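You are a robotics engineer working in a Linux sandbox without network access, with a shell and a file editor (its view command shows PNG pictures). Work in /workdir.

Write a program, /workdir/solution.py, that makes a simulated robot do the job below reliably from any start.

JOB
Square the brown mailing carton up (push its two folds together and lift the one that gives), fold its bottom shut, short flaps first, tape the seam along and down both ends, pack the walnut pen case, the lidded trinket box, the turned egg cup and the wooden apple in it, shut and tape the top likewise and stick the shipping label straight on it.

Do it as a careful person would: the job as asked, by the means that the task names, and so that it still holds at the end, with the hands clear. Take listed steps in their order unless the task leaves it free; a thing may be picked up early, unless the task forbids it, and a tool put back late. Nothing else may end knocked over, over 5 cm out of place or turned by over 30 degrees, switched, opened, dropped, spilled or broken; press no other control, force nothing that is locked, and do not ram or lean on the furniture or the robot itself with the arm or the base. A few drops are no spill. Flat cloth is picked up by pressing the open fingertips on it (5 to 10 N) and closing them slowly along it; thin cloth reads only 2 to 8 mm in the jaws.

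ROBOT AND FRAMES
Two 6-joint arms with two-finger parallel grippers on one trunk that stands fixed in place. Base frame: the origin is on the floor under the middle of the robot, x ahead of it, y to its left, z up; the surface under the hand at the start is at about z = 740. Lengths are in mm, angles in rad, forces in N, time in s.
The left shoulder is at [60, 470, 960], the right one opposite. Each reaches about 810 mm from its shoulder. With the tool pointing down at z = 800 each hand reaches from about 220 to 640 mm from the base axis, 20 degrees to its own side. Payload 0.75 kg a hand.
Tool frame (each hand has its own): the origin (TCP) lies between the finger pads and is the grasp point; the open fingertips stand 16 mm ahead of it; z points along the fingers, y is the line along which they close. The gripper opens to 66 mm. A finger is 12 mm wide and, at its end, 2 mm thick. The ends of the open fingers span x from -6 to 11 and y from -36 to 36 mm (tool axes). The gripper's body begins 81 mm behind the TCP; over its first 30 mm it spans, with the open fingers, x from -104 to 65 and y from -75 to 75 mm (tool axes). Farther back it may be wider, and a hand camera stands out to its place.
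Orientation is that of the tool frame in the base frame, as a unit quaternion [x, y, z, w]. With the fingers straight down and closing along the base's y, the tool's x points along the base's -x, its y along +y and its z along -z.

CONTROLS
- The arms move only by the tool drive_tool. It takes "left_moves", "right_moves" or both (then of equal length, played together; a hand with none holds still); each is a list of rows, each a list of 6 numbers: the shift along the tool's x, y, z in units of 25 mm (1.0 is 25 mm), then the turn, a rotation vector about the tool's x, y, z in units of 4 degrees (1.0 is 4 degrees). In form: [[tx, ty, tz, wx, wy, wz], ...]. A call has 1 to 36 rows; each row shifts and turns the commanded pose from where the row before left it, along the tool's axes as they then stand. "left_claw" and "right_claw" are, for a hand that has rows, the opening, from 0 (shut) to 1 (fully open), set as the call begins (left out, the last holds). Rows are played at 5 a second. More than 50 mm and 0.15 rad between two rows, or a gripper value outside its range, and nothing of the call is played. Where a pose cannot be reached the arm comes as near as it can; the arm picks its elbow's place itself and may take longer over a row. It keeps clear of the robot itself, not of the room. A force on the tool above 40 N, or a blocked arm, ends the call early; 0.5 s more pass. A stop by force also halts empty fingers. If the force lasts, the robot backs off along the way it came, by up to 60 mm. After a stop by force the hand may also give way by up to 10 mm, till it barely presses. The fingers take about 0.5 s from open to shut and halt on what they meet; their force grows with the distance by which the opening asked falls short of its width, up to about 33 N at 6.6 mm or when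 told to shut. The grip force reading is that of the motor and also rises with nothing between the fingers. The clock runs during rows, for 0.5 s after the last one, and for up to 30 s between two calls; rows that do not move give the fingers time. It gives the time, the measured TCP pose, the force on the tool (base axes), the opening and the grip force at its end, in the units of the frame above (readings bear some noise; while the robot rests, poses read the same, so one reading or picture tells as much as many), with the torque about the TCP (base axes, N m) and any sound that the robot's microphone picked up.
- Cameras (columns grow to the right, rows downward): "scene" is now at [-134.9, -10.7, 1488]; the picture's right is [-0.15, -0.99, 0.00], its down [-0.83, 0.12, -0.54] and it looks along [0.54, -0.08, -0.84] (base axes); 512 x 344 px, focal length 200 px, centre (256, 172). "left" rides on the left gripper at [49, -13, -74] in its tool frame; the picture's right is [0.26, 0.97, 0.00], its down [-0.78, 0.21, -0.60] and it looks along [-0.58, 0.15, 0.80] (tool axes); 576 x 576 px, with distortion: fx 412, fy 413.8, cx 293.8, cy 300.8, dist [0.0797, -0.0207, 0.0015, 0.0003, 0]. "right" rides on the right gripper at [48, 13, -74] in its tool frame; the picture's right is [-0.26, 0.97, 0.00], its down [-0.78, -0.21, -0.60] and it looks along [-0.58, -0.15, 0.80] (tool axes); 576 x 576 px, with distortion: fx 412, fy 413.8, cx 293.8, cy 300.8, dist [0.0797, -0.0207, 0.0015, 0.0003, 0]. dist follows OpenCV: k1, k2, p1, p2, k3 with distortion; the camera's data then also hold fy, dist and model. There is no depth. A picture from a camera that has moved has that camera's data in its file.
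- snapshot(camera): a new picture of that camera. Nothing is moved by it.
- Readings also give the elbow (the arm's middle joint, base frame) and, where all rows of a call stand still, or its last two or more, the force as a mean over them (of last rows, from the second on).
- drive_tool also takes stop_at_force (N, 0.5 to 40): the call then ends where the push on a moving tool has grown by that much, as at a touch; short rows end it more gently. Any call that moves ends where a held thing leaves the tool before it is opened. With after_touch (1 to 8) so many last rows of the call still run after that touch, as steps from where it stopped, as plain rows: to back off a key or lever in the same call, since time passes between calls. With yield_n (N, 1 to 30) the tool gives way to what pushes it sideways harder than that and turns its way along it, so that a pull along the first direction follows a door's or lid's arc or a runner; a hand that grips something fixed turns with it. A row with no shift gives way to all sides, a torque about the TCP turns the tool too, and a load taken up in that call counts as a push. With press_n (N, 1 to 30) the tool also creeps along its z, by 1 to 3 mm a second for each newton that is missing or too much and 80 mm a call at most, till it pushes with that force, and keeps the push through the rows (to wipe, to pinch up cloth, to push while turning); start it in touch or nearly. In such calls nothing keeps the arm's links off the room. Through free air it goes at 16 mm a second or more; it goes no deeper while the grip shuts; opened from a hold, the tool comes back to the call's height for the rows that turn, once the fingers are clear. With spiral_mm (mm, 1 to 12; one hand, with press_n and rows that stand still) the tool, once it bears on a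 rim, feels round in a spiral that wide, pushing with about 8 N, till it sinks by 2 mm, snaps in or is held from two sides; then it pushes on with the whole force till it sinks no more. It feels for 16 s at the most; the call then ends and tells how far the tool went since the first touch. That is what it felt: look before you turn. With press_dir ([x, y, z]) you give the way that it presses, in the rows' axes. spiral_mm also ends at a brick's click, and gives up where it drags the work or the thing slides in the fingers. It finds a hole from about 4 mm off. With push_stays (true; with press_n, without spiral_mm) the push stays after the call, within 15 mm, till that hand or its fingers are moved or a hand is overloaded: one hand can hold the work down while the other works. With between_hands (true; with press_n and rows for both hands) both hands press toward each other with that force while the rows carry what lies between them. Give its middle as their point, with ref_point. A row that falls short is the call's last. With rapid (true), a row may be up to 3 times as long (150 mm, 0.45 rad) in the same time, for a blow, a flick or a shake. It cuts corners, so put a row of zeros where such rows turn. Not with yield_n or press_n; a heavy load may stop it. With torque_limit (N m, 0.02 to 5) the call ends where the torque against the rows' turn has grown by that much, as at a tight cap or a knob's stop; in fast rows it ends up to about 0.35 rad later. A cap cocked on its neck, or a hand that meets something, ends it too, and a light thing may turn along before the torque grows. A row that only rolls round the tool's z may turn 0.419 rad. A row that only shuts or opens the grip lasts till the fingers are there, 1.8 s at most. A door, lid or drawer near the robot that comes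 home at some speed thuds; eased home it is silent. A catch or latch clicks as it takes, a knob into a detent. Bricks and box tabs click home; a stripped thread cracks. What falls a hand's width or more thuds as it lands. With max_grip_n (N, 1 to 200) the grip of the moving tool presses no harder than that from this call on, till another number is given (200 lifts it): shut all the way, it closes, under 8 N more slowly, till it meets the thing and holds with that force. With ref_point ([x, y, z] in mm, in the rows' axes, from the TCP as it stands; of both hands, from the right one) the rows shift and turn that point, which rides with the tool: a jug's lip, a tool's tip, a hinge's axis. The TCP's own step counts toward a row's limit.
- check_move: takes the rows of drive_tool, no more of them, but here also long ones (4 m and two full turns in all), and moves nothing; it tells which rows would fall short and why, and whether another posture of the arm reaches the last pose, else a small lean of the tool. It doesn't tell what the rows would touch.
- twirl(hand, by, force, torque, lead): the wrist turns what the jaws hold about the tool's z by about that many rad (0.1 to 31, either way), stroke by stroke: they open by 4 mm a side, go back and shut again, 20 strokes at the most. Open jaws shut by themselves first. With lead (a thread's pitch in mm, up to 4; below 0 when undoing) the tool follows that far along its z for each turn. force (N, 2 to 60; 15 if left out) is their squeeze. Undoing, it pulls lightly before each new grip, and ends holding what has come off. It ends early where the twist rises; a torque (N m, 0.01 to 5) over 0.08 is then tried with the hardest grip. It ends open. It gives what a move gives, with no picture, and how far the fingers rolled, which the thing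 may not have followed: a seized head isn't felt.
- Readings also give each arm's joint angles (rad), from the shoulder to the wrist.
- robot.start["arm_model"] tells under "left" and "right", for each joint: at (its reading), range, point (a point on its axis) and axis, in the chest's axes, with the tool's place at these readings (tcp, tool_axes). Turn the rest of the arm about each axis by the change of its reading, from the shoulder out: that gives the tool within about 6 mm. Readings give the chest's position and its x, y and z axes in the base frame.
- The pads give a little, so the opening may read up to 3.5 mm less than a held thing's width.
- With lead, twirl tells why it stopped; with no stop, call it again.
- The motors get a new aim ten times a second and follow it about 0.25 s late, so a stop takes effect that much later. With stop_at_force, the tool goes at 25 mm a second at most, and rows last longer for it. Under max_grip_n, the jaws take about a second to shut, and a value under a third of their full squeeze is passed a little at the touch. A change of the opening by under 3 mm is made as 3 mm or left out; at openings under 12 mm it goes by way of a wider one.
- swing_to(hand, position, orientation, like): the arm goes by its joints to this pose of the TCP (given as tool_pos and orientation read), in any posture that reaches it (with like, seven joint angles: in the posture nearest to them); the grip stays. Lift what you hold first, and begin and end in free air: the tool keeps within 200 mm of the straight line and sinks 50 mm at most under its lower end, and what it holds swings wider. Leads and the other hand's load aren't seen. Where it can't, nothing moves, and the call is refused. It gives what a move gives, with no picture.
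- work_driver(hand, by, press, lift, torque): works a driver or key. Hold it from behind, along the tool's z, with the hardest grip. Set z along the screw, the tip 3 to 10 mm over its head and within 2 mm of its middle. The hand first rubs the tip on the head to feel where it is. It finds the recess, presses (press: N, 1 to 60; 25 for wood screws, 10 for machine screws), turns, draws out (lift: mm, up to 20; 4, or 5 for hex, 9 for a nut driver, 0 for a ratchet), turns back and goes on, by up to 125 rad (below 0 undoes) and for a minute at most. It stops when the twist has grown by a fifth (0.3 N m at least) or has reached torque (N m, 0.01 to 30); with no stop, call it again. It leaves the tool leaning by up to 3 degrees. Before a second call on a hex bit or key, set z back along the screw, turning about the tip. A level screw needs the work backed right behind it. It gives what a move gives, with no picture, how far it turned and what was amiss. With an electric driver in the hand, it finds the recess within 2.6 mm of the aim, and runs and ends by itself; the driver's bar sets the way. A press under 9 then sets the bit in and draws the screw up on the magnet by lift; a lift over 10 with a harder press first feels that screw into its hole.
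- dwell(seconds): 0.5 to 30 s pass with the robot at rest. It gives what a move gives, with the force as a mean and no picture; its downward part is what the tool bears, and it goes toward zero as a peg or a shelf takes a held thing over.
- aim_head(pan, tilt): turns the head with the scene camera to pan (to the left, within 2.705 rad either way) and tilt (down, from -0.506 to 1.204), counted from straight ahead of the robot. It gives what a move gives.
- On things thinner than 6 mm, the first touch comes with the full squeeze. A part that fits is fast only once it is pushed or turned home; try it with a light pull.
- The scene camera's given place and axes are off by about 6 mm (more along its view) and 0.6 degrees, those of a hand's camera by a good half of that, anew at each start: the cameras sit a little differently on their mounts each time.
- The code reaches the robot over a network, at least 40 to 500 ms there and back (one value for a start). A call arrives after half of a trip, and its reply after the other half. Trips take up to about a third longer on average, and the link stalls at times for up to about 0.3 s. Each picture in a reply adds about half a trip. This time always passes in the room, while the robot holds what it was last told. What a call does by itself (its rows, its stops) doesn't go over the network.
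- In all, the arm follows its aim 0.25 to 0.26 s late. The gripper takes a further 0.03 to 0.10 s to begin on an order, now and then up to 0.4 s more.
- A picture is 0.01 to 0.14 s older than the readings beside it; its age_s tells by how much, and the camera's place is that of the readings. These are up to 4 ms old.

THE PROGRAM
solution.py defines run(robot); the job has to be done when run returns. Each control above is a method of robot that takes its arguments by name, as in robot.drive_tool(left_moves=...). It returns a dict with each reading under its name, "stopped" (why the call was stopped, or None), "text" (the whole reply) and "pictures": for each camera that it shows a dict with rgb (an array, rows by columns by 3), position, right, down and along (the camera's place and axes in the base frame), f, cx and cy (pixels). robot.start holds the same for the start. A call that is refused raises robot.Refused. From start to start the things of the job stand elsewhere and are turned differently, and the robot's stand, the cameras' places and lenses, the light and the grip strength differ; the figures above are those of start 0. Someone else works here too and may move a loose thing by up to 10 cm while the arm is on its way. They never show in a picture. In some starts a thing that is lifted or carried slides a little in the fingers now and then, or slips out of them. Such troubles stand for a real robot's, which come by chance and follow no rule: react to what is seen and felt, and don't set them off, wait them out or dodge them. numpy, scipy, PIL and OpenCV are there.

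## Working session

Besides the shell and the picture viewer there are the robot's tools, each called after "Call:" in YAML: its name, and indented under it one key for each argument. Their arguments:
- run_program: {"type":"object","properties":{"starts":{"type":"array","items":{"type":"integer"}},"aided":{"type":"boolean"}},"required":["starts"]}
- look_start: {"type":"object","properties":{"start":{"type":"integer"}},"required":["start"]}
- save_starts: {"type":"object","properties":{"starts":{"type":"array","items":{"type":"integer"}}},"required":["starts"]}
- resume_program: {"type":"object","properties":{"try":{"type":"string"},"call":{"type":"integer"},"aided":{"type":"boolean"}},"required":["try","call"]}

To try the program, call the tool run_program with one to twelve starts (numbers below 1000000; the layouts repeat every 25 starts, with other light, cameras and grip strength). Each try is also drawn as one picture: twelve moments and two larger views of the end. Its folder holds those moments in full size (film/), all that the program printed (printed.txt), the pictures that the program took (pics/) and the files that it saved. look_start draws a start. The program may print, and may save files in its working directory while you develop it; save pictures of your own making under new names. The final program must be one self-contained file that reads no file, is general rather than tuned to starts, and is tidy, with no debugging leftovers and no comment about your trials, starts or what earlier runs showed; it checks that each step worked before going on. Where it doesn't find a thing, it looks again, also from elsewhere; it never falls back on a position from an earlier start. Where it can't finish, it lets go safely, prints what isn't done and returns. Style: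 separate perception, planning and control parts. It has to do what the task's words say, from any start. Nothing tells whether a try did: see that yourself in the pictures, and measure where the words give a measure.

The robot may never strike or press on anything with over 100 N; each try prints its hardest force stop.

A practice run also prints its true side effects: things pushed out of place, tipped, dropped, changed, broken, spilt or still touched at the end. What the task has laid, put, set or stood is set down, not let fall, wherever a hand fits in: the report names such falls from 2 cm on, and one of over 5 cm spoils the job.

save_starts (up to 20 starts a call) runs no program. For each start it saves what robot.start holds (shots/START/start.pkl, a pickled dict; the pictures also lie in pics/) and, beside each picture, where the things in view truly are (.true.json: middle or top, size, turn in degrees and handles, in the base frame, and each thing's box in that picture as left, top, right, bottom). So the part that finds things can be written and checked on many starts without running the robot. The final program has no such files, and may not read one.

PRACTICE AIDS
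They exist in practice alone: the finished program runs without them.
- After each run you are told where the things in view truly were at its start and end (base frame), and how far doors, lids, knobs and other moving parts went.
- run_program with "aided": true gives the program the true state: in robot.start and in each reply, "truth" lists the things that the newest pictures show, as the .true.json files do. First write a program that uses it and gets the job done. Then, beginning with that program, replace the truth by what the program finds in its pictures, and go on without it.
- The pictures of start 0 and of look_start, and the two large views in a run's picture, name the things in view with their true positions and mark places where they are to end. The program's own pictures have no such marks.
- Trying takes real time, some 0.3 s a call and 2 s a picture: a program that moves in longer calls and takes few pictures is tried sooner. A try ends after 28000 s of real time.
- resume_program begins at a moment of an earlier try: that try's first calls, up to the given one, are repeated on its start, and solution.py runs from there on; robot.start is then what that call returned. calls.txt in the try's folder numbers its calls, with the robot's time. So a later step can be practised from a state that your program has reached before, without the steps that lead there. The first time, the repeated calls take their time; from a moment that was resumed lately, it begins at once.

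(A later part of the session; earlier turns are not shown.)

```bash
cd /workdir && cat src/40_paths.py src/42_routes.py src/50_control.py
```

```text
# ======================================================================================
# Planning: paths
# ======================================================================================


def pointing(direction, x_toward=None, roll=0.0):
    """A tool orientation with the fingers along direction."""
    return axes(direction, -X if x_toward is None else np.asarray(x_toward, float)) @ rz(roll)


def straight_paths(ways, speed, least=1):
    """Joint paths, one step a row, for {key: (arm, joints now, poses from the present one on)}.
    All ways have equally many poses and pass them together."""
    paths = {key: [q] for key, (_, q, _) in ways.items()}
    legs = len(next(iter(ways.values()))[2]) - 1
    step, spin = speed * ROW_TIME, min(speed / 1000, 0.12)
    lengths = [max(max(np.array(way[k].apart(way[k + 1])) / [step, spin]) for _, _, way in ways.values())
               for k in range(legs)]
    lengths = np.maximum(lengths, least / legs)
    marks = np.r_[0, np.cumsum(lengths) + 1e-6 * np.arange(1, legs + 1)]
    for mark in np.linspace(0, marks[-1], int(np.ceil(marks[-1])) + 1)[1:]:
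        k = min(np.searchsorted(marks, mark) - 1, legs - 1)
        for key, (arm, _, way) in ways.items():
            pose = way[k].toward(way[k + 1], (mark - marks[k]) / (marks[k + 1] - marks[k]))
            q = arm.joints(pose, paths[key][-1])
            if q is None or arm.spare(q) < -0.04 or np.max(np.abs(q - paths[key][-1])) > 0.9:
                raise Failed(f"the {arm.name} arm can't pass {np.round(pose.p)}")
            paths[key].append(q)
    return {key: path[1:] for key, path in paths.items()}


def joint_path(arm, corners, speed=170.0):
    """A path through sets of joint angles, one step a row, easing in and out."""
    fine = np.concatenate([np.linspace(a, b, 24, endpoint=False) for a, b in zip(corners, corners[1:])]
                          + [corners[-1:]])
    poses = [arm.tool(q) for q in fine]
    steps = [max(*(np.array(a.apart(b)) / [speed * ROW_TIME, min(speed / 1400, 0.125)]), change / 0.14)
             for a, b, change in zip(poses, poses[1:], np.abs(np.diff(fine, axis=0)).max(axis=1))]
    marks = np.r_[0, np.cumsum(steps)]
    count = int(np.ceil(marks[-1])) + 2
    pace = np.cumsum(np.minimum(1, np.minimum(np.arange(count) + 1, count - np.arange(count)) / 2.5))
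    return list(np.column_stack([np.interp(pace / pace[-1] * marks[-1], marks, joint)
                                 for joint in fine.T]))


def looking(arm, eye, target, up):
    """The tool pose that puts the hand's camera at eye, with target in the picture's middle."""
    camera = axes(np.asarray(target, float) - eye, np.cross(np.asarray(target, float) - eye, up))
    return Pose(eye, camera) @ arm.mount.inverse()


def calibration_postures(arm, middle, count=8):
    """Postures that show the flat carton from many sides and tell most about the arm's errors."""
    rng, probe = np.random.default_rng(0), Arm(arm.name)
    marks = middle + np.array([[x, y, 0] for x in (-110, 110) for y in (-150, 150)])
    options = []
    for _ in range(6000):
        eye = middle + rng.uniform([-250, -400, 230], [150, 400, 450])
        up = rz(rng.uniform(0, 2 * np.pi))[:, 0]
        pose = looking(arm, eye, middle, up).turned(np.zeros(3), eye)
        pose = pose.turned(8 * DEG * pose.R[:, 1], eye)
        q = arm.joints(pose)
        if (arm.spare(q) > 0.12 and q[4] > 0.35 and abs(q[3]) < 1.5 and abs(q[5]) < 2.4
                and 930 < pose.p[2] and 250 < pose.p[0] < 600 and pose.R[2, 2] < -0.2
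                and 340 < np.linalg.norm(eye - middle) < 540):
            def seen(errors):
                probe.errors = errors
                local = camera_pose(probe, q).inverse()(marks)
                return (local[:, :2] / local[:, 2:]).ravel() * 412

            J = np.column_stack([seen(0.01 * e) - seen(0 * e) for e in np.diag(ERROR_SPREAD)]) * 100
            options.append((q, J.T @ J))
            if len(options) == 80:
                break
    chosen, information = [], np.eye(12)
    while options and len(chosen) < count:
        best = int(np.argmax([np.linalg.slogdet(information + gain)[1] for _, gain in options]))
        q, gain = options.pop(best)
        chosen.append(q)
        information += gain
    return chosen


def in_turn(start, postures):
    """The postures in an order that keeps the moves between them short."""
    left, ordered = list(postures), [start]
    while left:
        ordered.append(left.pop(int(np.argmin([np.abs(q - ordered[-1]).max() for q in left]))))
    return ordered[1:]


# ======================================================================================
# Planning: keeping clear
# ======================================================================================

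# Balls (x, y, z, radius) that cover a finger, counted from its inner face, and the gripper's body.
FINGER_BALLS = np.array([[3.8, 2, 11, 5], [4, 4, 2, 9], [4, 7, -12, 13], [-7, 12, -28, 13],
                         [11, 12, -28, 13], [-15, 16, -45, 15], [15, 16, -45, 15],
                         [-8, 16, -68, 16], [8, 16, -68, 16]])
BODY_BALLS = np.array([[x, y, -92, 18] for x in (-20, 12) for y in (-62, -31, 0, 31, 62)]
                      + [[x, y, -122, 25] for x in (-85, -55) for y in (-10, 10)]
                      + [[54, -10, -86, 19], [54, 10, -86, 19], [-10, 0, -122, 33],
                         [0, 0, -165, 38], [0, 0, -200, 40]])


def balls_in(part):
    """Balls that cover a block."""
    radius = max(part.size.min() * 0.62, 14.0)
    counts = np.ceil(part.size / (1.62 * radius)).astype(int)
    grid = itertools.product(*[((np.arange(n) + 0.5) / n - 0.5) * s for n, s in zip(counts, part.size)])
    centres = part.pose(list(grid))
    return np.column_stack([centres, np.full(len(centres), radius)])


def hand_balls(gap, carried=()):
    """The gripper, and the blocks that it carries, as balls in the tool's frame."""
    finger = FINGER_BALLS + [0, gap / 2, 0, 0]
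    return np.concatenate([finger, finger * [1, -1, 1, 1], BODY_BALLS, *map(balls_in, carried)])


def arm_balls(arm, q, balls):
    """The hand's balls and the links' in the room."""
    tool, points, _ = arm.chain(q)
    links = np.r_[np.linspace(points[0], points[2], 6)[2:], np.linspace(points[2], points[3], 8)[1:-1]]
    return np.r_[np.column_stack([tool(balls[:, :3]), balls[:, 3]]),
                 np.column_stack([links, np.full(len(links), 34.0)])]


class Room:
    """What a hand has to keep clear of: blocks, and the balls of the other arm."""

    def __init__(self, blocks, other=None):
        self.centres = np.array([part.pose.p for part in blocks])
        self.turns = np.array([part.pose.R for part in blocks])
        self.halves = np.array([part.size / 2 for part in blocks])
        self.other = other

    def clearance(self, balls):
        local = (balls[None, :, :3] - self.centres[:, None]) @ self.turns
        beyond = np.abs(local) - self.halves[:, None]
        distance = np.linalg.norm(np.maximum(beyond, 0), axis=2) + np.minimum(beyond.max(axis=2), 0)
        least = np.min(distance - balls[:, 3])
        if self.other is not None:
            apart = np.linalg.norm(balls[:, None, :3] - self.other[:, :3], axis=2)
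            least = min(least, np.min(apart - balls[:, 3:] - self.other[:, 3]) - 10)
        return least


def plan_route(arm, balls, start, goal, room, margin=22.0):
    """Sets of joint angles from start to goal between which the arm keeps clear."""
    reach = np.array([600, 600, 450, 250, 250, 150.0])

    def clearance(q):
        return room.clearance(arm_balls(arm, q, balls))

    def length(corners):
        return sum(np.linalg.norm((b - a) * reach) for a, b in zip(corners, corners[1:]))

    ends = [(q, clearance(q) - 2) for q in (start, goal)]

    def free(a, b):
        count = int(length([a, b]) / 14) + 2
        for k in sorted(range(1, count), key=lambda k: -(k & -k)):
            q = a + (b - a) * k / count
            if clearance(q) < min(margin, *[room + 0.1 * length([q, end]) for end, room in ends]):
                return False
        return True

    def ways_out(q):
        tool = arm.tool(q)
        for back, up in ((0, 0), (50, 0), (0, 70), (60, 60), (0, 150), (120, 0), (50, 170), (30, 260)):
            out = arm.joints(tool.backed(back).shifted(Z * up), q)
            if back + up == 0:
                yield [q]
            elif arm.spare(out) > 0 and out[4] > 0.2 and free(q, out):
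                yield [q, out]

    if free(start, goal):
        return [start, goal]
    options = sorted((a + b[::-1] for a in ways_out(start) for b in list(ways_out(goal))), key=length)
    rng = np.random.default_rng(0)
    for detour in [0] + [0.4] * 4 + [0.8] * 8:
        for corners in options:
            k = int(np.argmax([length(corners[i:i + 2]) for i in range(len(corners) - 1)])) + 1
            a, b = corners[k - 1], corners[k]
            middle = (a + b) / 2 + detour * (rng.normal(size=6) * [0.5, 0.5, 0.5, 1, 0.6, 1] - [0, 0.6, 0, 0, 0, 0])
            if arm.spare(middle) > 0 and middle[4] > 0.2 and clearance(middle) > min(margin, ends[0][1], ends[1][1]) \
                    and free(a, middle) and free(middle, b):
                return corners[:k] + [middle] + corners[k:]
    raise Failed(f"the {arm.name} arm finds no clear way to {np.round(arm.tool(goal).p)}")


# ======================================================================================
# Control
# ======================================================================================

ROW_TIME = 0.2


class Hand:
    """What one arm has been told, and what it has read."""

    def __init__(self, name):
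        self.name, self.arm = name, Arm(name)
        self.motor = self.read = self.force = self.gap = None
        self.sent = None             # the commanded pose, as the robot counts it
        self.goal = None             # the joint angles wanted, as motor readings
        self.sense = np.zeros(6)     # the way each joint moved last
        self.trim = np.zeros(6)      # correction learnt at the present goal
        self.push = np.zeros(3)      # force that the tool is to exert
        self.load = None             # weight (N) of what it carries, and its place on the tool

    @property
    def q(self):
        return self.goal + self.arm.offsets

    @property
    def aim(self):
        return self.arm.tool(self.q)

    @property
    def pose(self):
        return self.arm.tool(self.motor + self.arm.offsets)

    def restart(self):
        """Takes the measured pose for the commanded one, as the robot does after a stop."""
        self.sent, self.goal = self.read, self.motor.copy()
        self.sense, self.trim, self.push = np.zeros(6), np.zeros(6), np.zeros(3)

    def row(self, q, push=None):
        """The row that leads to true joint angles q, ahead of friction, push and load."""
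        goal = q - self.arm.offsets
        step = goal - self.goal
        self.sense = np.clip(self.sense + step / (0.15 * DEG), -1, 1)
        self.trim *= np.exp(-np.abs(step) / (6 * DEG))
        self.goal, tool = goal, self.arm.tool(q)
        if push is not None:
            self.push = np.array(push, float)
        torques = self.arm.torques(q, self.push, tool.p)
        if self.load is not None:
            torques += self.arm.torques(q, Z * self.load[0], tool(self.load[1]))
        target = self.arm.tool(goal + self.trim - self.arm.friction_lag(q, self.sense)
                               + torques / JOINT_STIFFNESS)
        distance, angle = self.sent.apart(target)
        target = self.sent.toward(target, min(1, 49 / max(distance, 1e-6), 0.147 / max(angle, 1e-6)))
        change, self.sent = self.sent.inverse() @ target, target
        return [*map(float, change.p / 25), *map(float, turn_vector(change.R) / (4 * DEG))]


class Body:
    """Moves the arms along true poses and takes pictures."""

    def __init__(self, robot):
        self.robot = robot
        self.hands = {name: Hand(name) for name in HANDS}
        self.left, self.right = self.hands["left"], self.hands["right"]
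        self.take(robot.start)
        for hand in self.hands.values():
            hand.restart()

    def take(self, reply):
        self.reply = reply
        for name, hand in self.hands.items():
            hand.read = Pose(reply[f"{name}_tool_pos"],
                             Rotation.from_quat(reply[f"{name}_orientation"]).as_matrix())
            rough = np.delete(np.array(reply[f"{name}_joint angles"], float), 2)
            fine = hand.arm.joints(hand.read, rough)
            agree = fine is not None and np.max(np.abs(fine - rough)) < 0.008
            hand.motor = fine if agree else rough
            hand.force = np.array(reply[f"{name}_force"], float)
            hand.gap = reply[f"{name}_finger_gap"]

    def follow(self, paths, claws=None, pushes=None, **options):
        """Plays joint paths ({hand: one set of angles a row}) together. pushes gives, for a
        hand, the force to exert at each row. Returns why it stopped early, or None."""
        count = max(len(path) for path in paths.values())
        for first in range(0, count, 36):
            call = dict(options)
            for hand, path in paths.items():
                force = (pushes or {}).get(hand, [None])
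                call[f"{hand.name}_moves"] = [
                    hand.row(path[min(k, len(path) - 1)], force[min(k, len(force) - 1)])
                    for k in range(first, min(first + 36, count))]
                if claws and hand in claws:
                    call[f"{hand.name}_claw"] = float(np.clip(claws[hand] / FULL_GAP, 0, 1))
            self.take(self.robot.drive_tool(**call))
            if self.reply["stopped"]:
                for hand in paths:
                    hand.restart()
                return self.reply["stopped"]
        return None

    def move(self, goals, speed=120.0, pushes=None, rows=1, **options):
        """Moves hands straight to poses ({hand: pose, or a list of poses}), together."""
        ways = {hand: [hand.aim] + (way if isinstance(way, list) else [way])
                for hand, way in goals.items()}
        paths = straight_paths({hand: (hand.arm, hand.q, way) for hand, way in ways.items()}, speed, rows)
        ramps = {hand: np.linspace(hand.push, force, len(paths[hand]) + 1)[1:]
                 for hand, force in (pushes or {}).items()}
        return self.follow(paths, pushes=ramps, **options)

    def settle(self, *hands, within=1.2):
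        """Corrects the command until the free-moving hands read where they should be."""
        for _ in range(4):
            off = [hand for hand in hands if np.any(np.array(hand.pose.apart(hand.aim))
                                                    > [within, 0.6 * within * DEG])]
            if not off:
                return
            for hand in off:
                miss = hand.goal - hand.motor
                clear = np.abs(miss) > 0.08 * DEG
                hand.sense = np.where(clear, np.sign(miss), hand.sense)
                hand.trim = np.clip(hand.trim + 0.8 * miss * clear, -3 * DEG, 3 * DEG)
            self.follow({hand: [hand.q] for hand in off})

    def claw(self, hand, gap, rows=3, **options):
        return self.follow({hand: [hand.q] * rows}, claws={hand: gap}, **options)

    def look(self, hand):
        picture = self.robot.snapshot(camera=hand.name)["pictures"][hand.name]
        view = View(picture, hand.name, hand.motor.copy())
        motor = hand.arm.joints(view.pose @ CAMERA_MOUNT[hand.name].inverse(), hand.motor)
        if motor is not None and np.max(np.abs(motor - hand.motor)) < 0.03:
            view.motor = motor
        view.pose = camera_pose(hand.arm, view.motor)
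        return view

    def overview(self):
        return View(self.robot.snapshot(camera="scene")["pictures"]["scene"])

    def aim_head(self, pan, tilt):
        self.take(self.robot.aim_head(pan=pan, tilt=tilt))
```

```bash
cd /workdir && cat ex/dev.py; for e in e6 e11 e13 e15 e16 e17; do echo "#### $e"; cat ex/$e.py; done
```

```text
import pickle, os, sys, json, time
np.set_printoptions(precision=1, suppress=True, linewidth=200)
PARK={'left':np.array([0.15,-0.15,1.6,0,1.6,0]),'right':np.array([0.0,-0.15,1.6,0,1.6,0])}
class Tap:
    """counts calls, keeps the newest truth"""
    def __init__(s,robot,n0=0):
        s.r=robot; s.start=robot.start; s.Refused=robot.Refused; s.n=n0; s.T={}; s.note(robot.start)
    def note(s,rep):
        for t in rep.get('truth') or []: s.T[t['name'].replace('brown mailing carton','c').strip()]=dict(t,n=s.n)
    def __getattr__(s,k):
        if k.startswith('__'): raise AttributeError(k)
        def f(**a):
            rep=getattr(s.r,k)(**a); s.n+=1; s.note(rep)
            if rep.get('stopped'): print(s.n,'STOP',rep['stopped'])
            for l in rep.get('text','').split('\n'):
                if l and 'joints allow' not in l and not l.startswith(('time','left_','right_','chest','head pan')) and k!='snapshot' and not rep.get('stopped'): print(s.n,l[:160])
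            return rep
        return f
class _P(pickle.Pickler):
    def persistent_id(s,o): return o.__name__ if isinstance(o,type) and globals().get(o.__name__) is o else None
class _U(pickle.Unpickler):
    def persistent_load(s,n): return globals()[n]
def dump(o,path):
    with open(path,'wb') as f: _P(f).dump(o)
def undump(path): return _U(open(path,'rb')).load()
def save(name,b,**k):
    r=b.robot; b.robot=None; dump((r.n,b,k),f'ck_{name}.pkl'); b.robot=r; print('checkpoint',name,'call',r.n)
def load(robot,path):
    n,b,k=undump('/workdir/runs/'+path); b.robot=Tap(robot,n); return b,k
def swing(b,h,q,speed=170): return b.follow({h:joint_path(h.arm,[h.q,np.array(q,float)],speed)})
def goto(b,h,pose,speed=170,flip=False):
    q=h.arm.joints(pose,flip if flip is not False else h.q)
    if h.arm.spare(q)<0: raise Failed('unreachable %s %s'%(pose.p,q))
    return swing(b,h,q,speed)
def show(b,h,tag=''):
    d=h.pose.p-h.aim.p
    print(b.robot.n,tag,h.name[0],h.pose.p,'err',d,turn_vector(h.pose.R@h.aim.R.T)/DEG,'F',h.force,'gap',h.gap)
def angles(b):
    T=b.robot.T; n=b.robot.n
    return ' '.join('%s=%.0f'%(''.join(w[0] for w in k.split()[1:]),t['now']) for k,t in sorted(T.items()) if 'now' in t and k[:2]=='c ' and t['n']==n)
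def snap(b,cam='scene',tag=''):
    v=b.overview() if cam=='scene' else b.look(b.hands[cam])
    T=b.robot.T; n=b.robot.n
    print(n,'snap',cam,tag,angles(b),*[(k,T[k].get('centre',T[k].get('top')),T[k].get('yaw'),T[k].get('tilt')) for k in('c','red tape gun') if k in T and T[k]['n']==n])
    keep(b,v,cam,tag)
    return v
def begin(robot):
    b=Body(Tap(robot))
    b.follow({h:joint_path(h.arm,[h.q,PARK[h.name]]) for h in b.hands.values()})
    b.aim_head(-0.25,0.9); c=find_flat_carton(b.overview()); O=[]; V=[]; F=[]
    for h in b.hands.values():
        W=[]
        for q in in_turn(h.q,calibration_postures(h.arm,flat_middle(c))):
            swing(b,h,q); v=b.look(h); W.append(v); V.append((h.name,v.motor,b.robot.n)); o=lock_on(v,flat_carton(c))
            if o: O.append(o)
        swing(b,h,PARK[h.name]); F.append(Fingertips(W))
    dump((V,c,b.robot.T),'calviews.pkl'); c,m=calibrate({n:h.arm for n,h in b.hands.items()},O,F,c)
    print('carton',c.p,c.yaw/DEG,'miss',np.round(m,2).tolist())
    for h in b.hands.values(): print(h.name,h.arm.errors[:6]/DEG,h.arm.errors[6:9])
    return b,c

def keep(b,v,cam,tag=''):
    os.makedirs('v',exist_ok=True); n=b.robot.n; cv2.imwrite('v/%03d_%s.png'%(n,cam),v.rgb[...,::-1])
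    dump(dict(position=v.pose.p,right=v.pose.R[:,0],down=v.pose.R[:,1],along=v.pose.R[:,2],f=v.focal[0],fy=v.focal[1],cx=v.centre[0]+.5,cy=v.centre[1]+.5,dist=v.dist,hand=v.hand,motor=v.motor,tools={k:h.pose for k,h in b.hands.items()},gaps={k:h.gap for k,h in b.hands.items()},T=b.robot.T,n=n,tag=tag),'v/%03d_%s.pkl'%(n,cam))

def tipat(p,R,side=0,gap=66,x=3.8,z=16): return Pose(np.array(p,float)-R@np.array([x,side*gap/2,z]),R)
DOWN=pointing(-Z)
def tr(b,name='c'):
    """truth pose of the front wall in my frame: x along wall to right, y to top flaps, z inward"""
    return b.robot.T[name]
def gun_at(p,travel,elev):
    """gun pose: roller centre at p, handle elev degrees above the travel direction"""
    t=unit(travel); back=t*np.cos(elev*DEG)+Z*np.sin(elev*DEG); Rm=axes(np.cross(Z,t),-back)
    return Pose(np.array(p,float)-Rm@ROLLER,Rm)
def view(b,h,eye,tgt,ups=(Z,-Z,X,-X,Y,-Y),tilt=14,tag=''):
    eye=np.array(eye,float)
    for u in ups:
        P=looking(h.arm,eye,tgt,u); P=P.turned(tilt*DEG*P.R[:,1],eye); q=h.arm.joints(P,h.q)
        if h.arm.spare(q)>0.03: break
    else: print('no view',eye); return
    goto(b,h,P); return snap(b,h.name,tag)

W4=on_table(412.5,-147.6,-89.28*DEG)@on_table(405,-150,-90*DEG).inverse()
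NAMES=('front','right','back','left')
def truth_blocks(b,W=W4):
    out=[]
    for n,t in b.robot.T.items():
        if n[:2]=='c ' or n=='c' or 'size' not in t or 'centre' not in t or 'leaflet' in n: continue
        P=W@Pose(t['centre'],rz(t['yaw']*DEG))
        if 'gun' in n:
            if t['centre'][2]<780: out+=[p.placed(P@Pose([0,0,-29])) for p in GUN_PARTS]
        else: out.append(Block(P,np.maximum(t['size'],2)))
    return out
def route(b,h,goal,c=None,gap=None,carried=(),speed=170,margin=22,claws=None):
    q=h.arm.joints(goal) if isinstance(goal,Pose) else np.array(goal,float)
    if h.arm.spare(q)<0: raise Failed('unreachable %s %s'%(goal.p,q))
    o=b.left if h is b.right else b.right
    room=Room(FIXTURES+truth_blocks(b)+(c.blocks() if c else []),arm_balls(o.arm,o.q,hand_balls(o.gap,getattr(o,'carried',()))))
    balls=hand_balls(h.gap if gap is None else gap,carried or getattr(h,'carried',()))
    cl=room.clearance(arm_balls(h.arm,q,balls))
    if cl<5: print('goal clearance',h.name,round(cl))
    return b.follow({h:joint_path(h.arm,plan_route(h.arm,balls,h.q,q,room,margin),speed)},claws=None if gap is None else {h:gap})
def truth_carton(b,c,W=W4,age=0,quiet=False):
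    """fit the model to the truth's centres and angles"""
    T={k:t for k,t in b.robot.T.items() if t['n']>=b.robot.n-age}; c=Carton(c.pose,c.lean,c.flaps); ends=('bottom','top')[::getattr(b,'up',1)]; pts=[]
    names=NAMES if getattr(b,'up',1)==1 else ('back','right','front','left')
    for k,n in enumerate(names):
        t=T.get('c' if n=='front' else f'c {n} wall')
        if t:
            pts.append((3*k,t['centre']))
            if 'now' in t:
                a=(180-t['now'] if n=='back' else t['now'])*DEG; c.lean=a if getattr(b,'up',1)==1 else np.pi-a
        for e in (0,1):
            t=T.get(f'c {n} {ends[e]} flap')
            if t: pts.append((3*k+1+e,t['centre'])); c.flaps[e,k]=t['now']*DEG
    if len(pts)<3: print('few truth points'); return c
    B=c.placed(Pose()).blocks(); a=np.array([B[i].pose.p for i,_ in pts]); q=W([p for _,p in pts])
    Rm=Rotation.align_vectors(np.r_[q-q.mean(0),c.pose.R.T*3],np.r_[a-a.mean(0),np.eye(3)*3])[0].as_matrix(); c.pose=Pose(q.mean(0)-Rm@a.mean(0),Rm)
    if not quiet: print(b.robot.n,'carton',c.pose.p,'x',c.pose.R[:,0]*100,'z',c.pose.R[:,2]*100,'lean %.1f'%(c.lean/DEG),np.round(c.flaps/DEG).astype(int).tolist(),'miss %.1f'%np.abs(c.pose(a)-q).max(),len(pts))
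    return c
def see(b,c,cam='scene'):
    v=b.overview() if cam=='scene' else b.look(b.hands[cam]); keep(b,v,cam); return truth_carton(b,c)
def room_for(b,h,extra=(),other=True):
    o=b.left if h is b.right else b.right
    return Room(FIXTURES+truth_blocks(b)+list(extra),arm_balls(o.arm,o.q,hand_balls(o.gap,getattr(o,'carried',()))) if other else None)
def judge(b,h,poses,gap,extra=(),carried=()):
    """least of reach spare (scaled to mm) and clearance along poses"""
    room=room_for(b,h,extra,False); balls=hand_balls(gap,carried); q=None; worst=1e9
    for P in poses:
        q2=h.arm.joints(P,q)
        if q2 is None or (q is not None and np.abs(q2-q).max()>1.2): return -1e3
        q=q2; worst=min(worst,200*h.arm.spare(q),200*(abs(q[4])-.15),room.clearance(arm_balls(h.arm,q,balls)))
    return worst
def clasp(b,c,path,walls,spot=(0,0),force=7,gap=50,hook=None):
    """path: carton poses; walls: (left hand's, right hand's); spot: (along y or x, along z) in the carton's frame"""
    ways={}; n=len(path)
    for h,k in zip((b.left,b.right),walls):
        Wl=c.placed(Pose()).wall(k); nrm=-Wl.R[:,1]; p=Wl.p+CARD*nrm+Z*spot[1]+(Y if k%2 else X)*spot[0]; best=(-1e9,)
        for a in np.arange(0,360,15)*DEG:
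            d=turn(nrm*a)@Z
            for t0,t1 in itertools.product((-32,-20,0,20,32),repeat=2):
                ts=np.interp(np.arange(n),[1,n-2],[t0,t1])*DEG
                if ((path[0].R@d)[2]*t0<0 or (path[-1].R@d)[2]*t1<0): continue
                way=[P@tipat(p,axes(-nrm*np.cos(t)-d*np.sin(t),d),x=3.8-4.6*np.clip(t/.1,-1,1)) for P,t in zip(path,ts)]
                s=min(judge(b,h,[way[0].backed(30)]+way[::2]+[way[-1],way[-1].backed(30)],gap),35)-.05*abs(t0-t1)-.02*abs(t0)
                if s>best[0]: best=(s,way,a/DEG,t0,t1,c.pose.R@nrm)
        print(h.name,'clasp',np.round(best[0]),best[2:5]); ways[h]=best
    for h,w in ways.items(): route(b,h,w[1][0].shifted(25*w[5]),c,gap=gap)
    b.move({h:w[1][0].shifted(5*w[5]) for h,w in ways.items()},60); b.settle(*ways)
    b.move({h:w[1][0] for h,w in ways.items()},20,rows=8,pushes={h:-force*w[5] for h,w in ways.items()})
    for h in ways: show(b,h)
    N={h:[P.R@c.pose.R.T@w[5] for P in path] for h,w in ways.items()}
    for i,j in ((1,2),(2,n//2),(n//2,n-1),(n-1,n)):
        b.move({h:w[1][i:j] for h,w in ways.items()},70 if j<n else 30,pushes={h:-force*N[h][j-1] for h in ways})
        if hook: print('  want',path[j-1].p); hook(c.placed(path[j-1]))
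    b.move({h:w[1][-1].shifted(3*N[h][-1]) for h,w in ways.items()},20,rows=6,pushes={h:0*Z for h in ways})
    b.move({h:w[1][-1].shifted(25*N[h][-1]) for h,w in ways.items()},60)
    return c.placed(path[-1])
def flip_path(P0,P1,high,steps=9,vec=None):
    a=Pose([*P0.p[:2],P0.p[2]+25],P0.R); z=Pose([*P1.p[:2],P1.p[2]+20],P1.R)
    vec=turn_vector(P1.R@P0.R.T) if vec is None else vec; rest=turn_vector(P1.R@(turn(vec)@P0.R).T)
    mid=[]
    for s in np.linspace(0,1,steps):
        p=a.p+(z.p-a.p)*s; p[2]=max(p[2],high if .1<s<.9 else (p[2]+high)/2); mid.append(Pose(p,turn(rest*s)@turn(vec*s)@P0.R))
    return [P0,a]+mid+[z,P1]

def carry_path(P0,P1,corners,clear=50,steps=9,vec=None):
    """carton poses from P0 to P1, lowest corner clear above the table in between"""
    vec=turn_vector(P1.R@P0.R.T) if vec is None else vec; rest=turn_vector(P1.R@(turn(vec)@P0.R).T); mid=[]
    for s in np.linspace(0,1,steps):
        P=Pose(P0.p+(P1.p-P0.p)*s,turn(rest*s)@turn(vec*s)@P0.R); mid.append(P.shifted(Z*(TABLE+clear-P(corners)[:,2].min())))
    return [P0]+mid+[P1]
def best(b,h,cands,gap,extra=(),carried=(),cap=30):
    top=(-1e9,None,None)
    for tag,cost,way in cands:
        if cap-cost<top[0]: continue
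        s=min(judge(b,h,way,gap,extra,carried),cap)-cost
        if s>top[0]: top=(s,way,tag)
    print(h.name,'best %.0f'%top[0],top[2]); return top[1]
def leaning(lean,az,roll): return axes(-Z*np.cos(lean*DEG)-np.sin(lean*DEG)*rz(az*DEG)[:,0],rz(roll*DEG)[:,0])
def flap_stroke(c,k,angles,radii,R,s=0,end=0):
    """closed tips on the outer face"""
    out=[]
    for a,r in zip(angles,radii):
        F=c.flap(k,end,a*DEG); n=-F.R[:,1]
        out.append(tipat(F([s,-CARD/2,r])+n*(4.6*abs(n@R[:,0])+2*abs(n@R[:,1])),R))
    return out

def pair(b,cl,cr,gap,extra=(),cap=25,keep=14):
    """best pair of ways, also clear of each other"""
    tops=[]
    for h,cands in ((b.left,cl),(b.right,cr)):
        sc=sorted(((min(judge(b,h,way,gap,extra),cap+15)-cost,tag,way) for tag,cost,way in cands),key=lambda t:-t[0])[:keep]
        tops.append([(s,tag,way,[arm_balls(h.arm,h.arm.joints(P),hand_balls(gap)) for P in way]) for s,tag,way in sc if s>-500])
    def apart(A,B): return min(np.min(np.linalg.norm(a[:,None,:3]-c[:,:3],axis=2)-a[:,3:]-c[:,3]) for a,c in zip(A,B))
    s,l,r,d=max(((min(l[0],r[0],apart(l[3],r[3]))+.1*(l[0]+r[0]),l,r,apart(l[3],r[3])) for l in tops[0] for r in tops[1]),key=lambda t:t[0])
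    print('pair L %.0f'%l[0],l[1],'R %.0f'%r[0],r[1],'apart %.0f'%d); return {b.left:l[2],b.right:r[2]}
def stand_up(b,c,P1):
    R=b.right; local=c.placed(Pose()); path=carry_path(c.pose,P1,local.boxes().reshape(-1,3),45)
    def cands():
        for sg in (1,-1):
            G=local.hinge(2)@Pose([0,0,-3],axes(-Z,sg*X)); g=path[0]@G; ax=unit(np.cross(Z,g.R[:,2]))
            yield sg,0,[g.backed(d).turned(ax*t*DEG,g.backed(d)([0,0,16])) for d,t in ((105,30),(50,18))]+[P@G for P in path]+[(P1@G).backed(100)]
    way=best(b,R,cands(),56)
    route(b,R,way[0],c,gap=56); b.move({R:way[1:3]},80); b.settle(R); b.claw(R,0)
    b.move({R:way[3]},60); b.move({R:way[4:-2]},120); b.move({R:way[-2].shifted(2*Z)},40); b.settle(R)
    b.claw(R,30); b.move({R:way[-1]},80); return see(b,c.placed(P1))
def face_way(c,k,A,rr,lean0,lean1,side,sg,end=0):
    H=c.hinge(k,end); out=[]
    for a,r in zip(A,rr):
        R=H.R@ry(side*DEG)@rx(np.clip(85-a,lean1,lean0)*DEG)@axes(-Z,sg*Y); out+=flap_stroke(c,k,[a],[r],R,0,end)
    return out
def closed_way(c,k,A,rr,leans,sg,s=0,end=0):
    H=c.hinge(k,end); return [flap_stroke(c,k,[a],[r],H.R@rx(l*DEG)@axes(-Z,sg*X),s,end)[0] for a,r,l in zip(A,rr,leans)]
def lag(b,h,tag=''):
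    q=h.arm.joints(h.sent,h.motor); T=np.array(b.reply[h.name+'_ft_torque'])
    tq=h.arm.torques(h.motor,h.force,h.read.p)+h.arm.chain(h.motor)[2]@T
    print(b.robot.n,tag,h.name[0],'err',h.pose.p-h.aim.p,'F',h.force,'read-sent deg',np.round((h.motor-q)/DEG,2).tolist(),'tq',np.round(tq,2).tolist(),'sense',h.sense)

def shift_standing(b,c,P1,k=2):
    R=b.right; local=c.placed(Pose()); path=carry_path(c.pose,P1,local.boxes().reshape(-1,3),12,5)
    def cands():
        for sg in (1,-1):
            G=local.hinge(k)@Pose([0,0,-3],axes(-Z,sg*X)); yield sg,0,[(path[0]@G).backed(105)]+[P@G for P in path]+[(P1@G).backed(105)]
    way=best(b,R,cands(),36)
    route(b,R,way[0],c,gap=36); b.move({R:way[1]},80); b.settle(R); b.claw(R,0)
    b.move({R:way[2]},60); b.move({R:way[3:-2]},120); b.move({R:way[-2].shifted(2*Z)},40); b.settle(R)
    b.claw(R,30); b.move({R:way[-1]},80); return see(b,c.placed(P1))
#### e6
def run(robot):
    b,k=load(robot,'012_start4/ck_cal.pkl'); c=k['c']; L,R=b.left,b.right
    u,w=c.R[:,0],c.R[:,1]   # u: to the right fold, w: to the top flaps
    def left(t,h,out=0): return tipat(c([-106-out,-36,h]),axes(-Z*np.cos(t*DEG)+u*np.sin(t*DEG),-w),-1,4)
    def right(t,h,out=0): return tipat(c([246+out,-12,h]),axes(-Z*np.cos(t*DEG)-u*np.sin(t*DEG),u),x=-0.8)
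    def arc(th): return right(np.interp(th,[10,60,110],[10,25,42]),140*np.sin(th*DEG)-np.interp(th,[2,60],[3.5,10]),140*(np.cos(th*DEG)-1)+np.interp(th,[2,40,90],[0,1,3]))
    b.follow({L:joint_path(L.arm,[L.q,L.arm.joints(left(30,120,8),L.q)]),R:joint_path(R.arm,[R.q,R.arm.joints(right(20,120,8),R.q)])},claws={L:0})
    tl,hl=30,2; done=False
    for tr,hr in ((10,1.5),(17,2.5),(21,3.2),(27,8)):
        b.move({L:left(tl,15,8),R:right(tr,15,8)}); b.move({L:left(tl,hl,8),R:right(tr,hr+2,8)},40); b.move({L:left(tl,hl,2),R:right(tr,hr,2)},20); b.settle(R,within=0.6)
        b.move({L:left(tl,hl,2)},rows=4,pushes={L:-8*Z})
        b.move({L:left(tl,hl,2),R:right(tr,hr,-2)},20,rows=8,pushes={L:10*u-8*Z,R:-13*u}); print(tr,hr,R.pose([-.8,0,16]))
        b.move({L:left(tl,hl,2),R:right(tr,hr+12,-2)},20)
        for f in (13,20,26,32):
            b.move({L:left(tl,hl,2),R:right(tr,hr+12,-2)},20,rows=4,pushes={L:(f-3)*u-8*Z,R:-f*u}); b.overview(); th=b.robot.T['c left wall']['now']; print(f,R.force,R.pose([-.8,0,16]),th)
            if th>4.5: done=True; break
        if done: break
        b.move({L:left(tl,hl),R:right(tr,hr)},20); b.move({L:left(tl,hl,8),R:right(tr,hr,8)},20,rows=5,pushes={L:0*u,R:0*u})
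    else: return
    last=7
    for th,f in ((14,16),(25,8),(50,5),(78,3)):
        ths=np.linspace(last,th,5)[1:]; last=th; d=unit(c.R@[210+140*np.cos(th*DEG),0,140*np.sin(th*DEG)])
        b.move({L:[left(tl,hl,2)]*4,R:[arc(t) for t in ths]},15 if th<15 else 40,pushes={L:.8*f*u-8*Z,R:-f*d}); show(b,R,th); snap(b)
    save('sq80',b,c=c)
    b.move({R:[R.aim.shifted(40*u+20*Z),R.aim.shifted(90*u+80*Z)]},60,pushes={R:0*u}); snap(b); b.robot.dwell(seconds=10); snap(b)
#### e11
def run(robot):
    b,k=load(robot,'018_start4/ck_sq80.pkl'); f=k['c']; L,R=b.left,b.right
    u,w=f.R[:,0],f.R[:,1]
    F=on_table(413.5,-145.4,f.yaw+1*DEG); u=F.R[:,0]; c=lying_carton(F,76*DEG)
    def corner(th,y=-8): th=th*DEG; return F([105+140*np.cos(th)+1,y,2*CARD-2.5+140*np.sin(th)])
    def on(th,over,up=0):
        t=(20-over)*DEG; return tipat(corner(th)+Z*up,axes(-Z*np.cos(t)-u*np.sin(t),u),x=-0.8-12*.35,z=4)
    radial=lambda th,n: -n*(u*np.cos(th*DEG)+Z*np.sin(th*DEG))
    b.move({R:[on(76,o) for o in (-10,10,30,50)]},100,pushes={R:radial(55,4)}); show(b,R); see(b,c)
    b.move({R:on(79,55)},20,rows=4,pushes={R:radial(76,16)}); show(b,R); see(b,c)
    b.move({L:L.aim},rows=3,pushes={L:0*u}); b.move({L:[L.aim.shifted(10*Z-6*u),L.aim.backed(170).shifted(-40*u)]}); see(b,c)
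    b.move({R:[on(t,55) for t in np.linspace(79,92,4)]},40,pushes={R:radial(84,12)}); show(b,R); b.move({R:[on(t,55) for t in np.linspace(95,106,4)]},40,pushes={R:radial(88,4)}); show(b,R); see(b,c); T=142
    b.move({R:[on(t,np.interp(t,[107,T],[55,62])) for t in np.linspace(107,T,7)]},40,pushes={R:0*Z}); show(b,R); see(b,c)
    b.robot.dwell(seconds=8); b.move({R:[on(t,55) for t in np.linspace(T,100,6)]},40); see(b,c); b.move({R:[on(90,45,4),on(75,35,12),on(70,35,50)]},40); c=see(b,lying_carton(f,90*DEG))
    save('square',b,c=c)
    if abs(c.lean/DEG-90)>15 and b.robot.T['c']['n']>0: return
    P1=Pose([370,-130,TABLE+121.5],rz(-np.pi/2))
    c=clasp(b,c,flip_path(c.pose,P1,TABLE+165),(3,1),(12,8),hook=lambda c:see(b,c))
    c=see(b,c); snap(b,'left')
    save('stand',b,c=c)
#### e13
def run(robot):
    b,k=load(robot,'030_start4/ck_square.pkl'); c=k['c']; L,R=b.left,b.right
    route(b,L,PARK['left'],c)
    P1=Pose([365,-90,TABLE+121.5],rz(np.pi)); local=c.placed(Pose()); corners=local.boxes().reshape(-1,3)
    path=carry_path(c.pose,P1,corners,45)
    def cands():
        for sg in (1,-1):
            G=local.hinge(2)@Pose([0,-CARD/2,-3],axes(-Z,sg*X))
            g=path[0]@G; ax=unit(np.cross(Z,g.R[:,2]))
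            yield sg,0,[g.backed(d).turned(ax*t*DEG,g.backed(d)([0,0,16])) for d,t in ((105,30),(50,18))]+[P@G for P in path]+[(P1@G).backed(100)]
    way=best(b,R,cands(),56)
    route(b,R,way[0],c,gap=56); way=way[1:]; b.move({R:way[:2]},80); b.settle(R); show(b,R); b.claw(R,0); show(b,R)
    b.move({R:way[2]},60); see(b,c); b.move({R:way[3:-2]},120); see(b,c.placed(path[-2])); b.move({R:way[-2].shifted(2*Z)},40); b.settle(R); c=see(b,c.placed(P1))
    b.claw(R,30); b.move({R:way[-1]},80); c=see(b,c); save('stand',b,c=c)
    for kk in (3,1):
        A=[-15,0,20,40,60,80,90,100,110,120,130,138]; rr=[55,52,48,44,40,36,35,35.5,37,40,45,50]
        others=[p for i,p in enumerate(c.blocks()) if i!=3*kk+1]
        def cands():
            for lean,az in [(0,0)]+list(itertools.product((12,24),range(0,360,45))):
                for roll in range(0,360,30):
                    w=flap_stroke(c,kk,A,rr,leaning(lean,az,roll)); yield (lean,az,roll),lean*.05,[w[0].shifted(30*Z)]+w
        way=best(b,R,cands(),0,others,cap=15)
        route(b,R,way[0],c,gap=0); b.move({R:way[1:8]},60); see(b,c); b.move({R:way[8:]},30); show(b,R); see(b,c); b.robot.dwell(seconds=4)
        b.move({R:[way[7],way[7].shifted(60*Z)]},60); c=see(b,c)
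    b.robot.dwell(seconds=20); c=see(b,c); save('short',b,c=c)
#### e15
def run(robot):
    b,k=load(robot,'036_start4/ck_stand.pkl'); c=k['c']; L,R=b.left,b.right; K={L:3,R:1}
    A=[-25,-10,10,30,50,70,88]; rr=[50,48,47,46,45,44,42]; ln=[80,80,75,55,38,24,20]
    D=[88,100,115,130,146]; dr=[42,41,40,40,40]; dl=[20,8,2,0,0]
    W={}; V={}
    for h,kk in K.items():
        others=[p for i,p in enumerate(c.blocks()) if i in (1,7)]
        way=best(b,h,(((sg,s),0,closed_way(c,kk,A+D,rr+dr,ln+dl,sg,s)) for sg in (1,-1) for s in (-12,0,12)),0,others)
        W[h],V[h]=way[:7],way[7:]
    for h in (R,L): route(b,h,W[h][0],c,gap=0)
    for i,j in ((0,3),(3,5),(5,7)):
        b.move({h:W[h][i:j] for h in W},80,rows=6); lag(b,L); lag(b,R); c2=see(b,c)
        if abs(c2.lean/DEG-90)>8: return
    for h,o in ((R,L),(L,R)):
        b.move({o:o.aim.turned(c.hinge(K[o]).R[:,0]*12*DEG,o.aim([3.8,0,16]))})
        b.move({h:V[h]},40); lag(b,h); print(b.reply['text'][:200]); see(b,c); b.robot.dwell(seconds=20)
        b.move({h:V[h][-2::-1]},40); see(b,c)
        if h is R: b.move({L:W[L][-1]})
    b.move({h:h.aim.shifted(90*Z) for h in W}); c=see(b,c); save('short',b,c=c)
#### e16
def run(robot):
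    b,k=load(robot,'037_start4/ck_short.pkl'); c=k['c']; L,R=b.left,b.right
    route(b,L,PARK['left'],c)
    c=shift_standing(b,c,Pose([360,-70,TABLE+121.5],rz(165*DEG))); save('yawed',b,c=c)
    A=[-25,-10,5,15,25,40,55,70,82,90]; rr=[55]*6+[53,51,50,50]
    def cands(kk):
        for l1,sg in itertools.product((25,35,40),(1,-1)): yield (l1,sg),0,face_way(c,kk,A,rr,80,l1,0,sg)
    W=pair(b,cands(0),cands(2),50)
    for h in (R,L): route(b,h,W[h][0],c,gap=50)
    for i,j in ((0,3),(3,4),(4,5),(5,6),(6,8),(8,10)):
        b.move({h:W[h][i:j] for h in W},80,rows=4); lag(b,L,A[j-1]); lag(b,R); c2=see(b,c)
        if max(np.linalg.norm(h.pose.p-h.aim.p) for h in W)>30: return
    b.move({h:W[h][-1] for h in W},rows=3,pushes={h:-6*Z for h in W}); lag(b,L); lag(b,R); c=see(b,c); save('long',b,c=c)
#### e17
def run(robot):
    b,k=load(robot,'037_start4/ck_short.pkl'); c=k['c']; L,R=b.left,b.right
    P=closed_way(c,3,[60,90],[50,50],[20,20],1)
    b.move({L:P[0].shifted(20*Z)}); b.move({L:P},40,pushes={L:-4*Z}); b.move({L:P[1].turned(c.hinge(3).R[:,0]*12*DEG,P[1]([3.8,0,16]))})
    def ang(): b.overview(); return b.robot.T['c right bottom flap']['now']
    for deep,hold in ((140,0),(140,30),(140,90),(154,0),(154,30),(165,0)):
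        A=list(np.linspace(80,deep,6)); way=closed_way(c,1,A,[40]*6,[10,5,0,0,-2,-5 if deep>160 else -2],-1,12)
        b.move({R:way[0].shifted(8*Z)}); b.move({R:way},40); a=ang()
        for _ in range(hold//30): b.robot.dwell(seconds=30)
        b.move({R:way[-2::-1]+[way[0].shifted(15*Z)]},40); print('held',a,hold,'rest',ang()); c=truth_carton(b,c,quiet=True)
    b.robot.dwell(seconds=30); print(ang()); see(b,c)
```

```bash
cd /workdir
ls runs/039* runs/039*/film | head -40; cat tools/vm.py tools/mock.py tools/build.sh
```

```text
runs/039_start4:
calls.txt
film
film.png
pics
printed.txt
solution.py
v

runs/039_start4/film:
00_264s.png
01_273s.png
02_280s.png
03_314s.png
04_349s.png
05_411s.png
06_418s.png
07_426s.png
08_459s.png
09_467s.png
10_498s.png
11_499s.png
"""montage of the newest run's v/ pictures: vm.py cols scale [numbers | f<k> for film frames]"""
import sys,glob,cv2,numpy as np,os
sys.path.append('/workdir/tools'); from mont import mont
d=os.environ.get('RUN') or sorted(glob.glob('/workdir/runs/*'))[-1]; ims=[]
sel=sys.argv[3:]
fs=[glob.glob(d+'/film/%02d_*'%int(s[1:]))[0] if s[0]=='f' else glob.glob(d+'/v/%03d_*.png'%int(s))[0] for s in sel] if sel else [f for f in sorted(glob.glob(d+'/v/*.png')) if 'scene' not in f]
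for f in fs:
    im=cv2.imread(f)
    if 'film' in f: im=cv2.resize(im[40:340,170:570],None,fx=1.44,fy=1.44,interpolation=cv2.INTER_CUBIC)
    if 'scene' in f: im=cv2.resize(im[70:286,112:400],None,fx=2,fy=2,interpolation=cv2.INTER_CUBIC)
    im=(255*(im/255.)**0.65).astype(np.uint8); cv2.putText(im,os.path.basename(f)[:-4],(4,22),0,.8,(0,255,255),2); ims.append(im)
mont(ims,'/workdir/tmp/m.png',int(sys.argv[1]),float(sys.argv[2]))
"""kinematic stand-in: catches refused rows and python errors. usage: mock.py [ckpt]"""
import sys,pickle,numpy as np
sys.argv.append('')
exec(open('/workdir/solution.py').read())
import os; os.makedirs('/workdir/tmp/mock/pics',exist_ok=True); os.chdir('/workdir/tmp/mock')
class Mock:
    class Refused(Exception): pass
    def __init__(s):
        s.start=pickle.load(open('/workdir/shots/4/start.pkl','rb')); s.A={h:Arm(h) for h in HANDS}; s.t=0; s.gap={h:66. for h in HANDS}; s.low=1e9
        s.q={h:np.delete(s.start[h+'_joint angles'],2) for h in HANDS}; s.P={h:s.A[h].tool(s.q[h]) for h in HANDS}
    def sync(s,b):
        for n,h in b.hands.items(): s.P[n]=h.sent; s.q[n]=h.motor
    def rep(s):
        r=dict(s.start,stopped=None,text='',time=s.t,truth=[])
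        for h in HANDS:
            r[h+'_tool_pos']=s.P[h].p; r[h+'_orientation']=Rotation.from_matrix(s.P[h].R).as_quat(); r[h+'_joint angles']=np.insert(s.q[h],2,0); r[h+'_finger_gap']=s.gap[h]
        return r
    def drive_tool(s,**a):
        n=set()
        for h in HANDS:
            if h+'_moves' not in a: continue
            assert 1<=len(a[h+'_moves'])<=36; n.add(len(a[h+'_moves']))
            if h+'_claw' in a: s.gap[h]=max(a[h+'_claw']*66,3)
            for r in a[h+'_moves']:
                r=np.array(r); assert np.linalg.norm(r[:3])<=2 and np.linalg.norm(r[3:])*4*DEG<=.15
                s.P[h]=s.P[h]@Pose(r[:3]*25,turn(r[3:]*4*DEG)); q=s.A[h].joints(s.P[h],s.q[h])
                if s.A[h].spare(q)<-0.05: print('MOCK limit',h,s.P[h].p,q)
                if q is not None: s.q[h]=q
        assert len(n)==1; s.t+=.2*n.pop()+.5
        return s.rep()
    def snapshot(s,camera): return dict(pictures=s.start['pictures'],text='',stopped=None)
    def aim_head(s,**k): return s.rep()
    def dwell(s,**k): return s.rep()
_load=load
def load(robot,path):
    b,k=_load(robot,path); robot.sync(b); return b,k
def begin(robot):
    b=Body(Tap(robot)); b.follow({h:joint_path(h.arm,[h.q,PARK[h.name]]) for h in b.hands.values()}); c=on_table(405,-150,-90*DEG)
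    if sys.argv[1]=='cal':
      for h in b.hands.values():
        for q in in_turn(h.q,calibration_postures(h.arm,flat_middle(c))):
            P=joint_path(h.arm,[h.q,q]); print(h.name,q,h.arm.tool(q).p,min(h.arm.tool(x).p[2] for x in P),max(h.arm.tool(x).p[0] for x in P)); swing(b,h,q)
        swing(b,h,PARK[h.name])
    return b,c
if sys.argv[1]!='v': show=lambda *a,**k:None
import collections,json,glob
def _d(): return dict(now=0,n=-1,centre=[400,-150,800],yaw=-90,tilt=0)
_T=[t for v in json.load(open(glob.glob('/workdir/shots/4/pics/*scene.true.json')[0])).values() if isinstance(v,list) for t in v if isinstance(t,dict) and 'carton' not in t['name']]
Tap.note=lambda s,rep: s.__dict__.setdefault('T',{}) or s.__dict__.__setitem__('T',collections.defaultdict(_d,{t['name']:dict(t,n=-1) for t in _T}))
truth_carton=lambda b,c,*a,**k:c
keep=lambda *a,**k:None
_snap=snap
snap=lambda b,cam='scene',tag='': b.overview()
m=Mock(); run(m); print('mock ok, time',m.t)
#!/bin/sh
# tools/build.sh [experiment]  -> solution.py
cd /workdir
if [ -n "$1" ]; then cat src/*.py ex/dev.py "$@" > solution.py; else cat src/*.py > solution.py; fi
python3 -m py_compile solution.py
```

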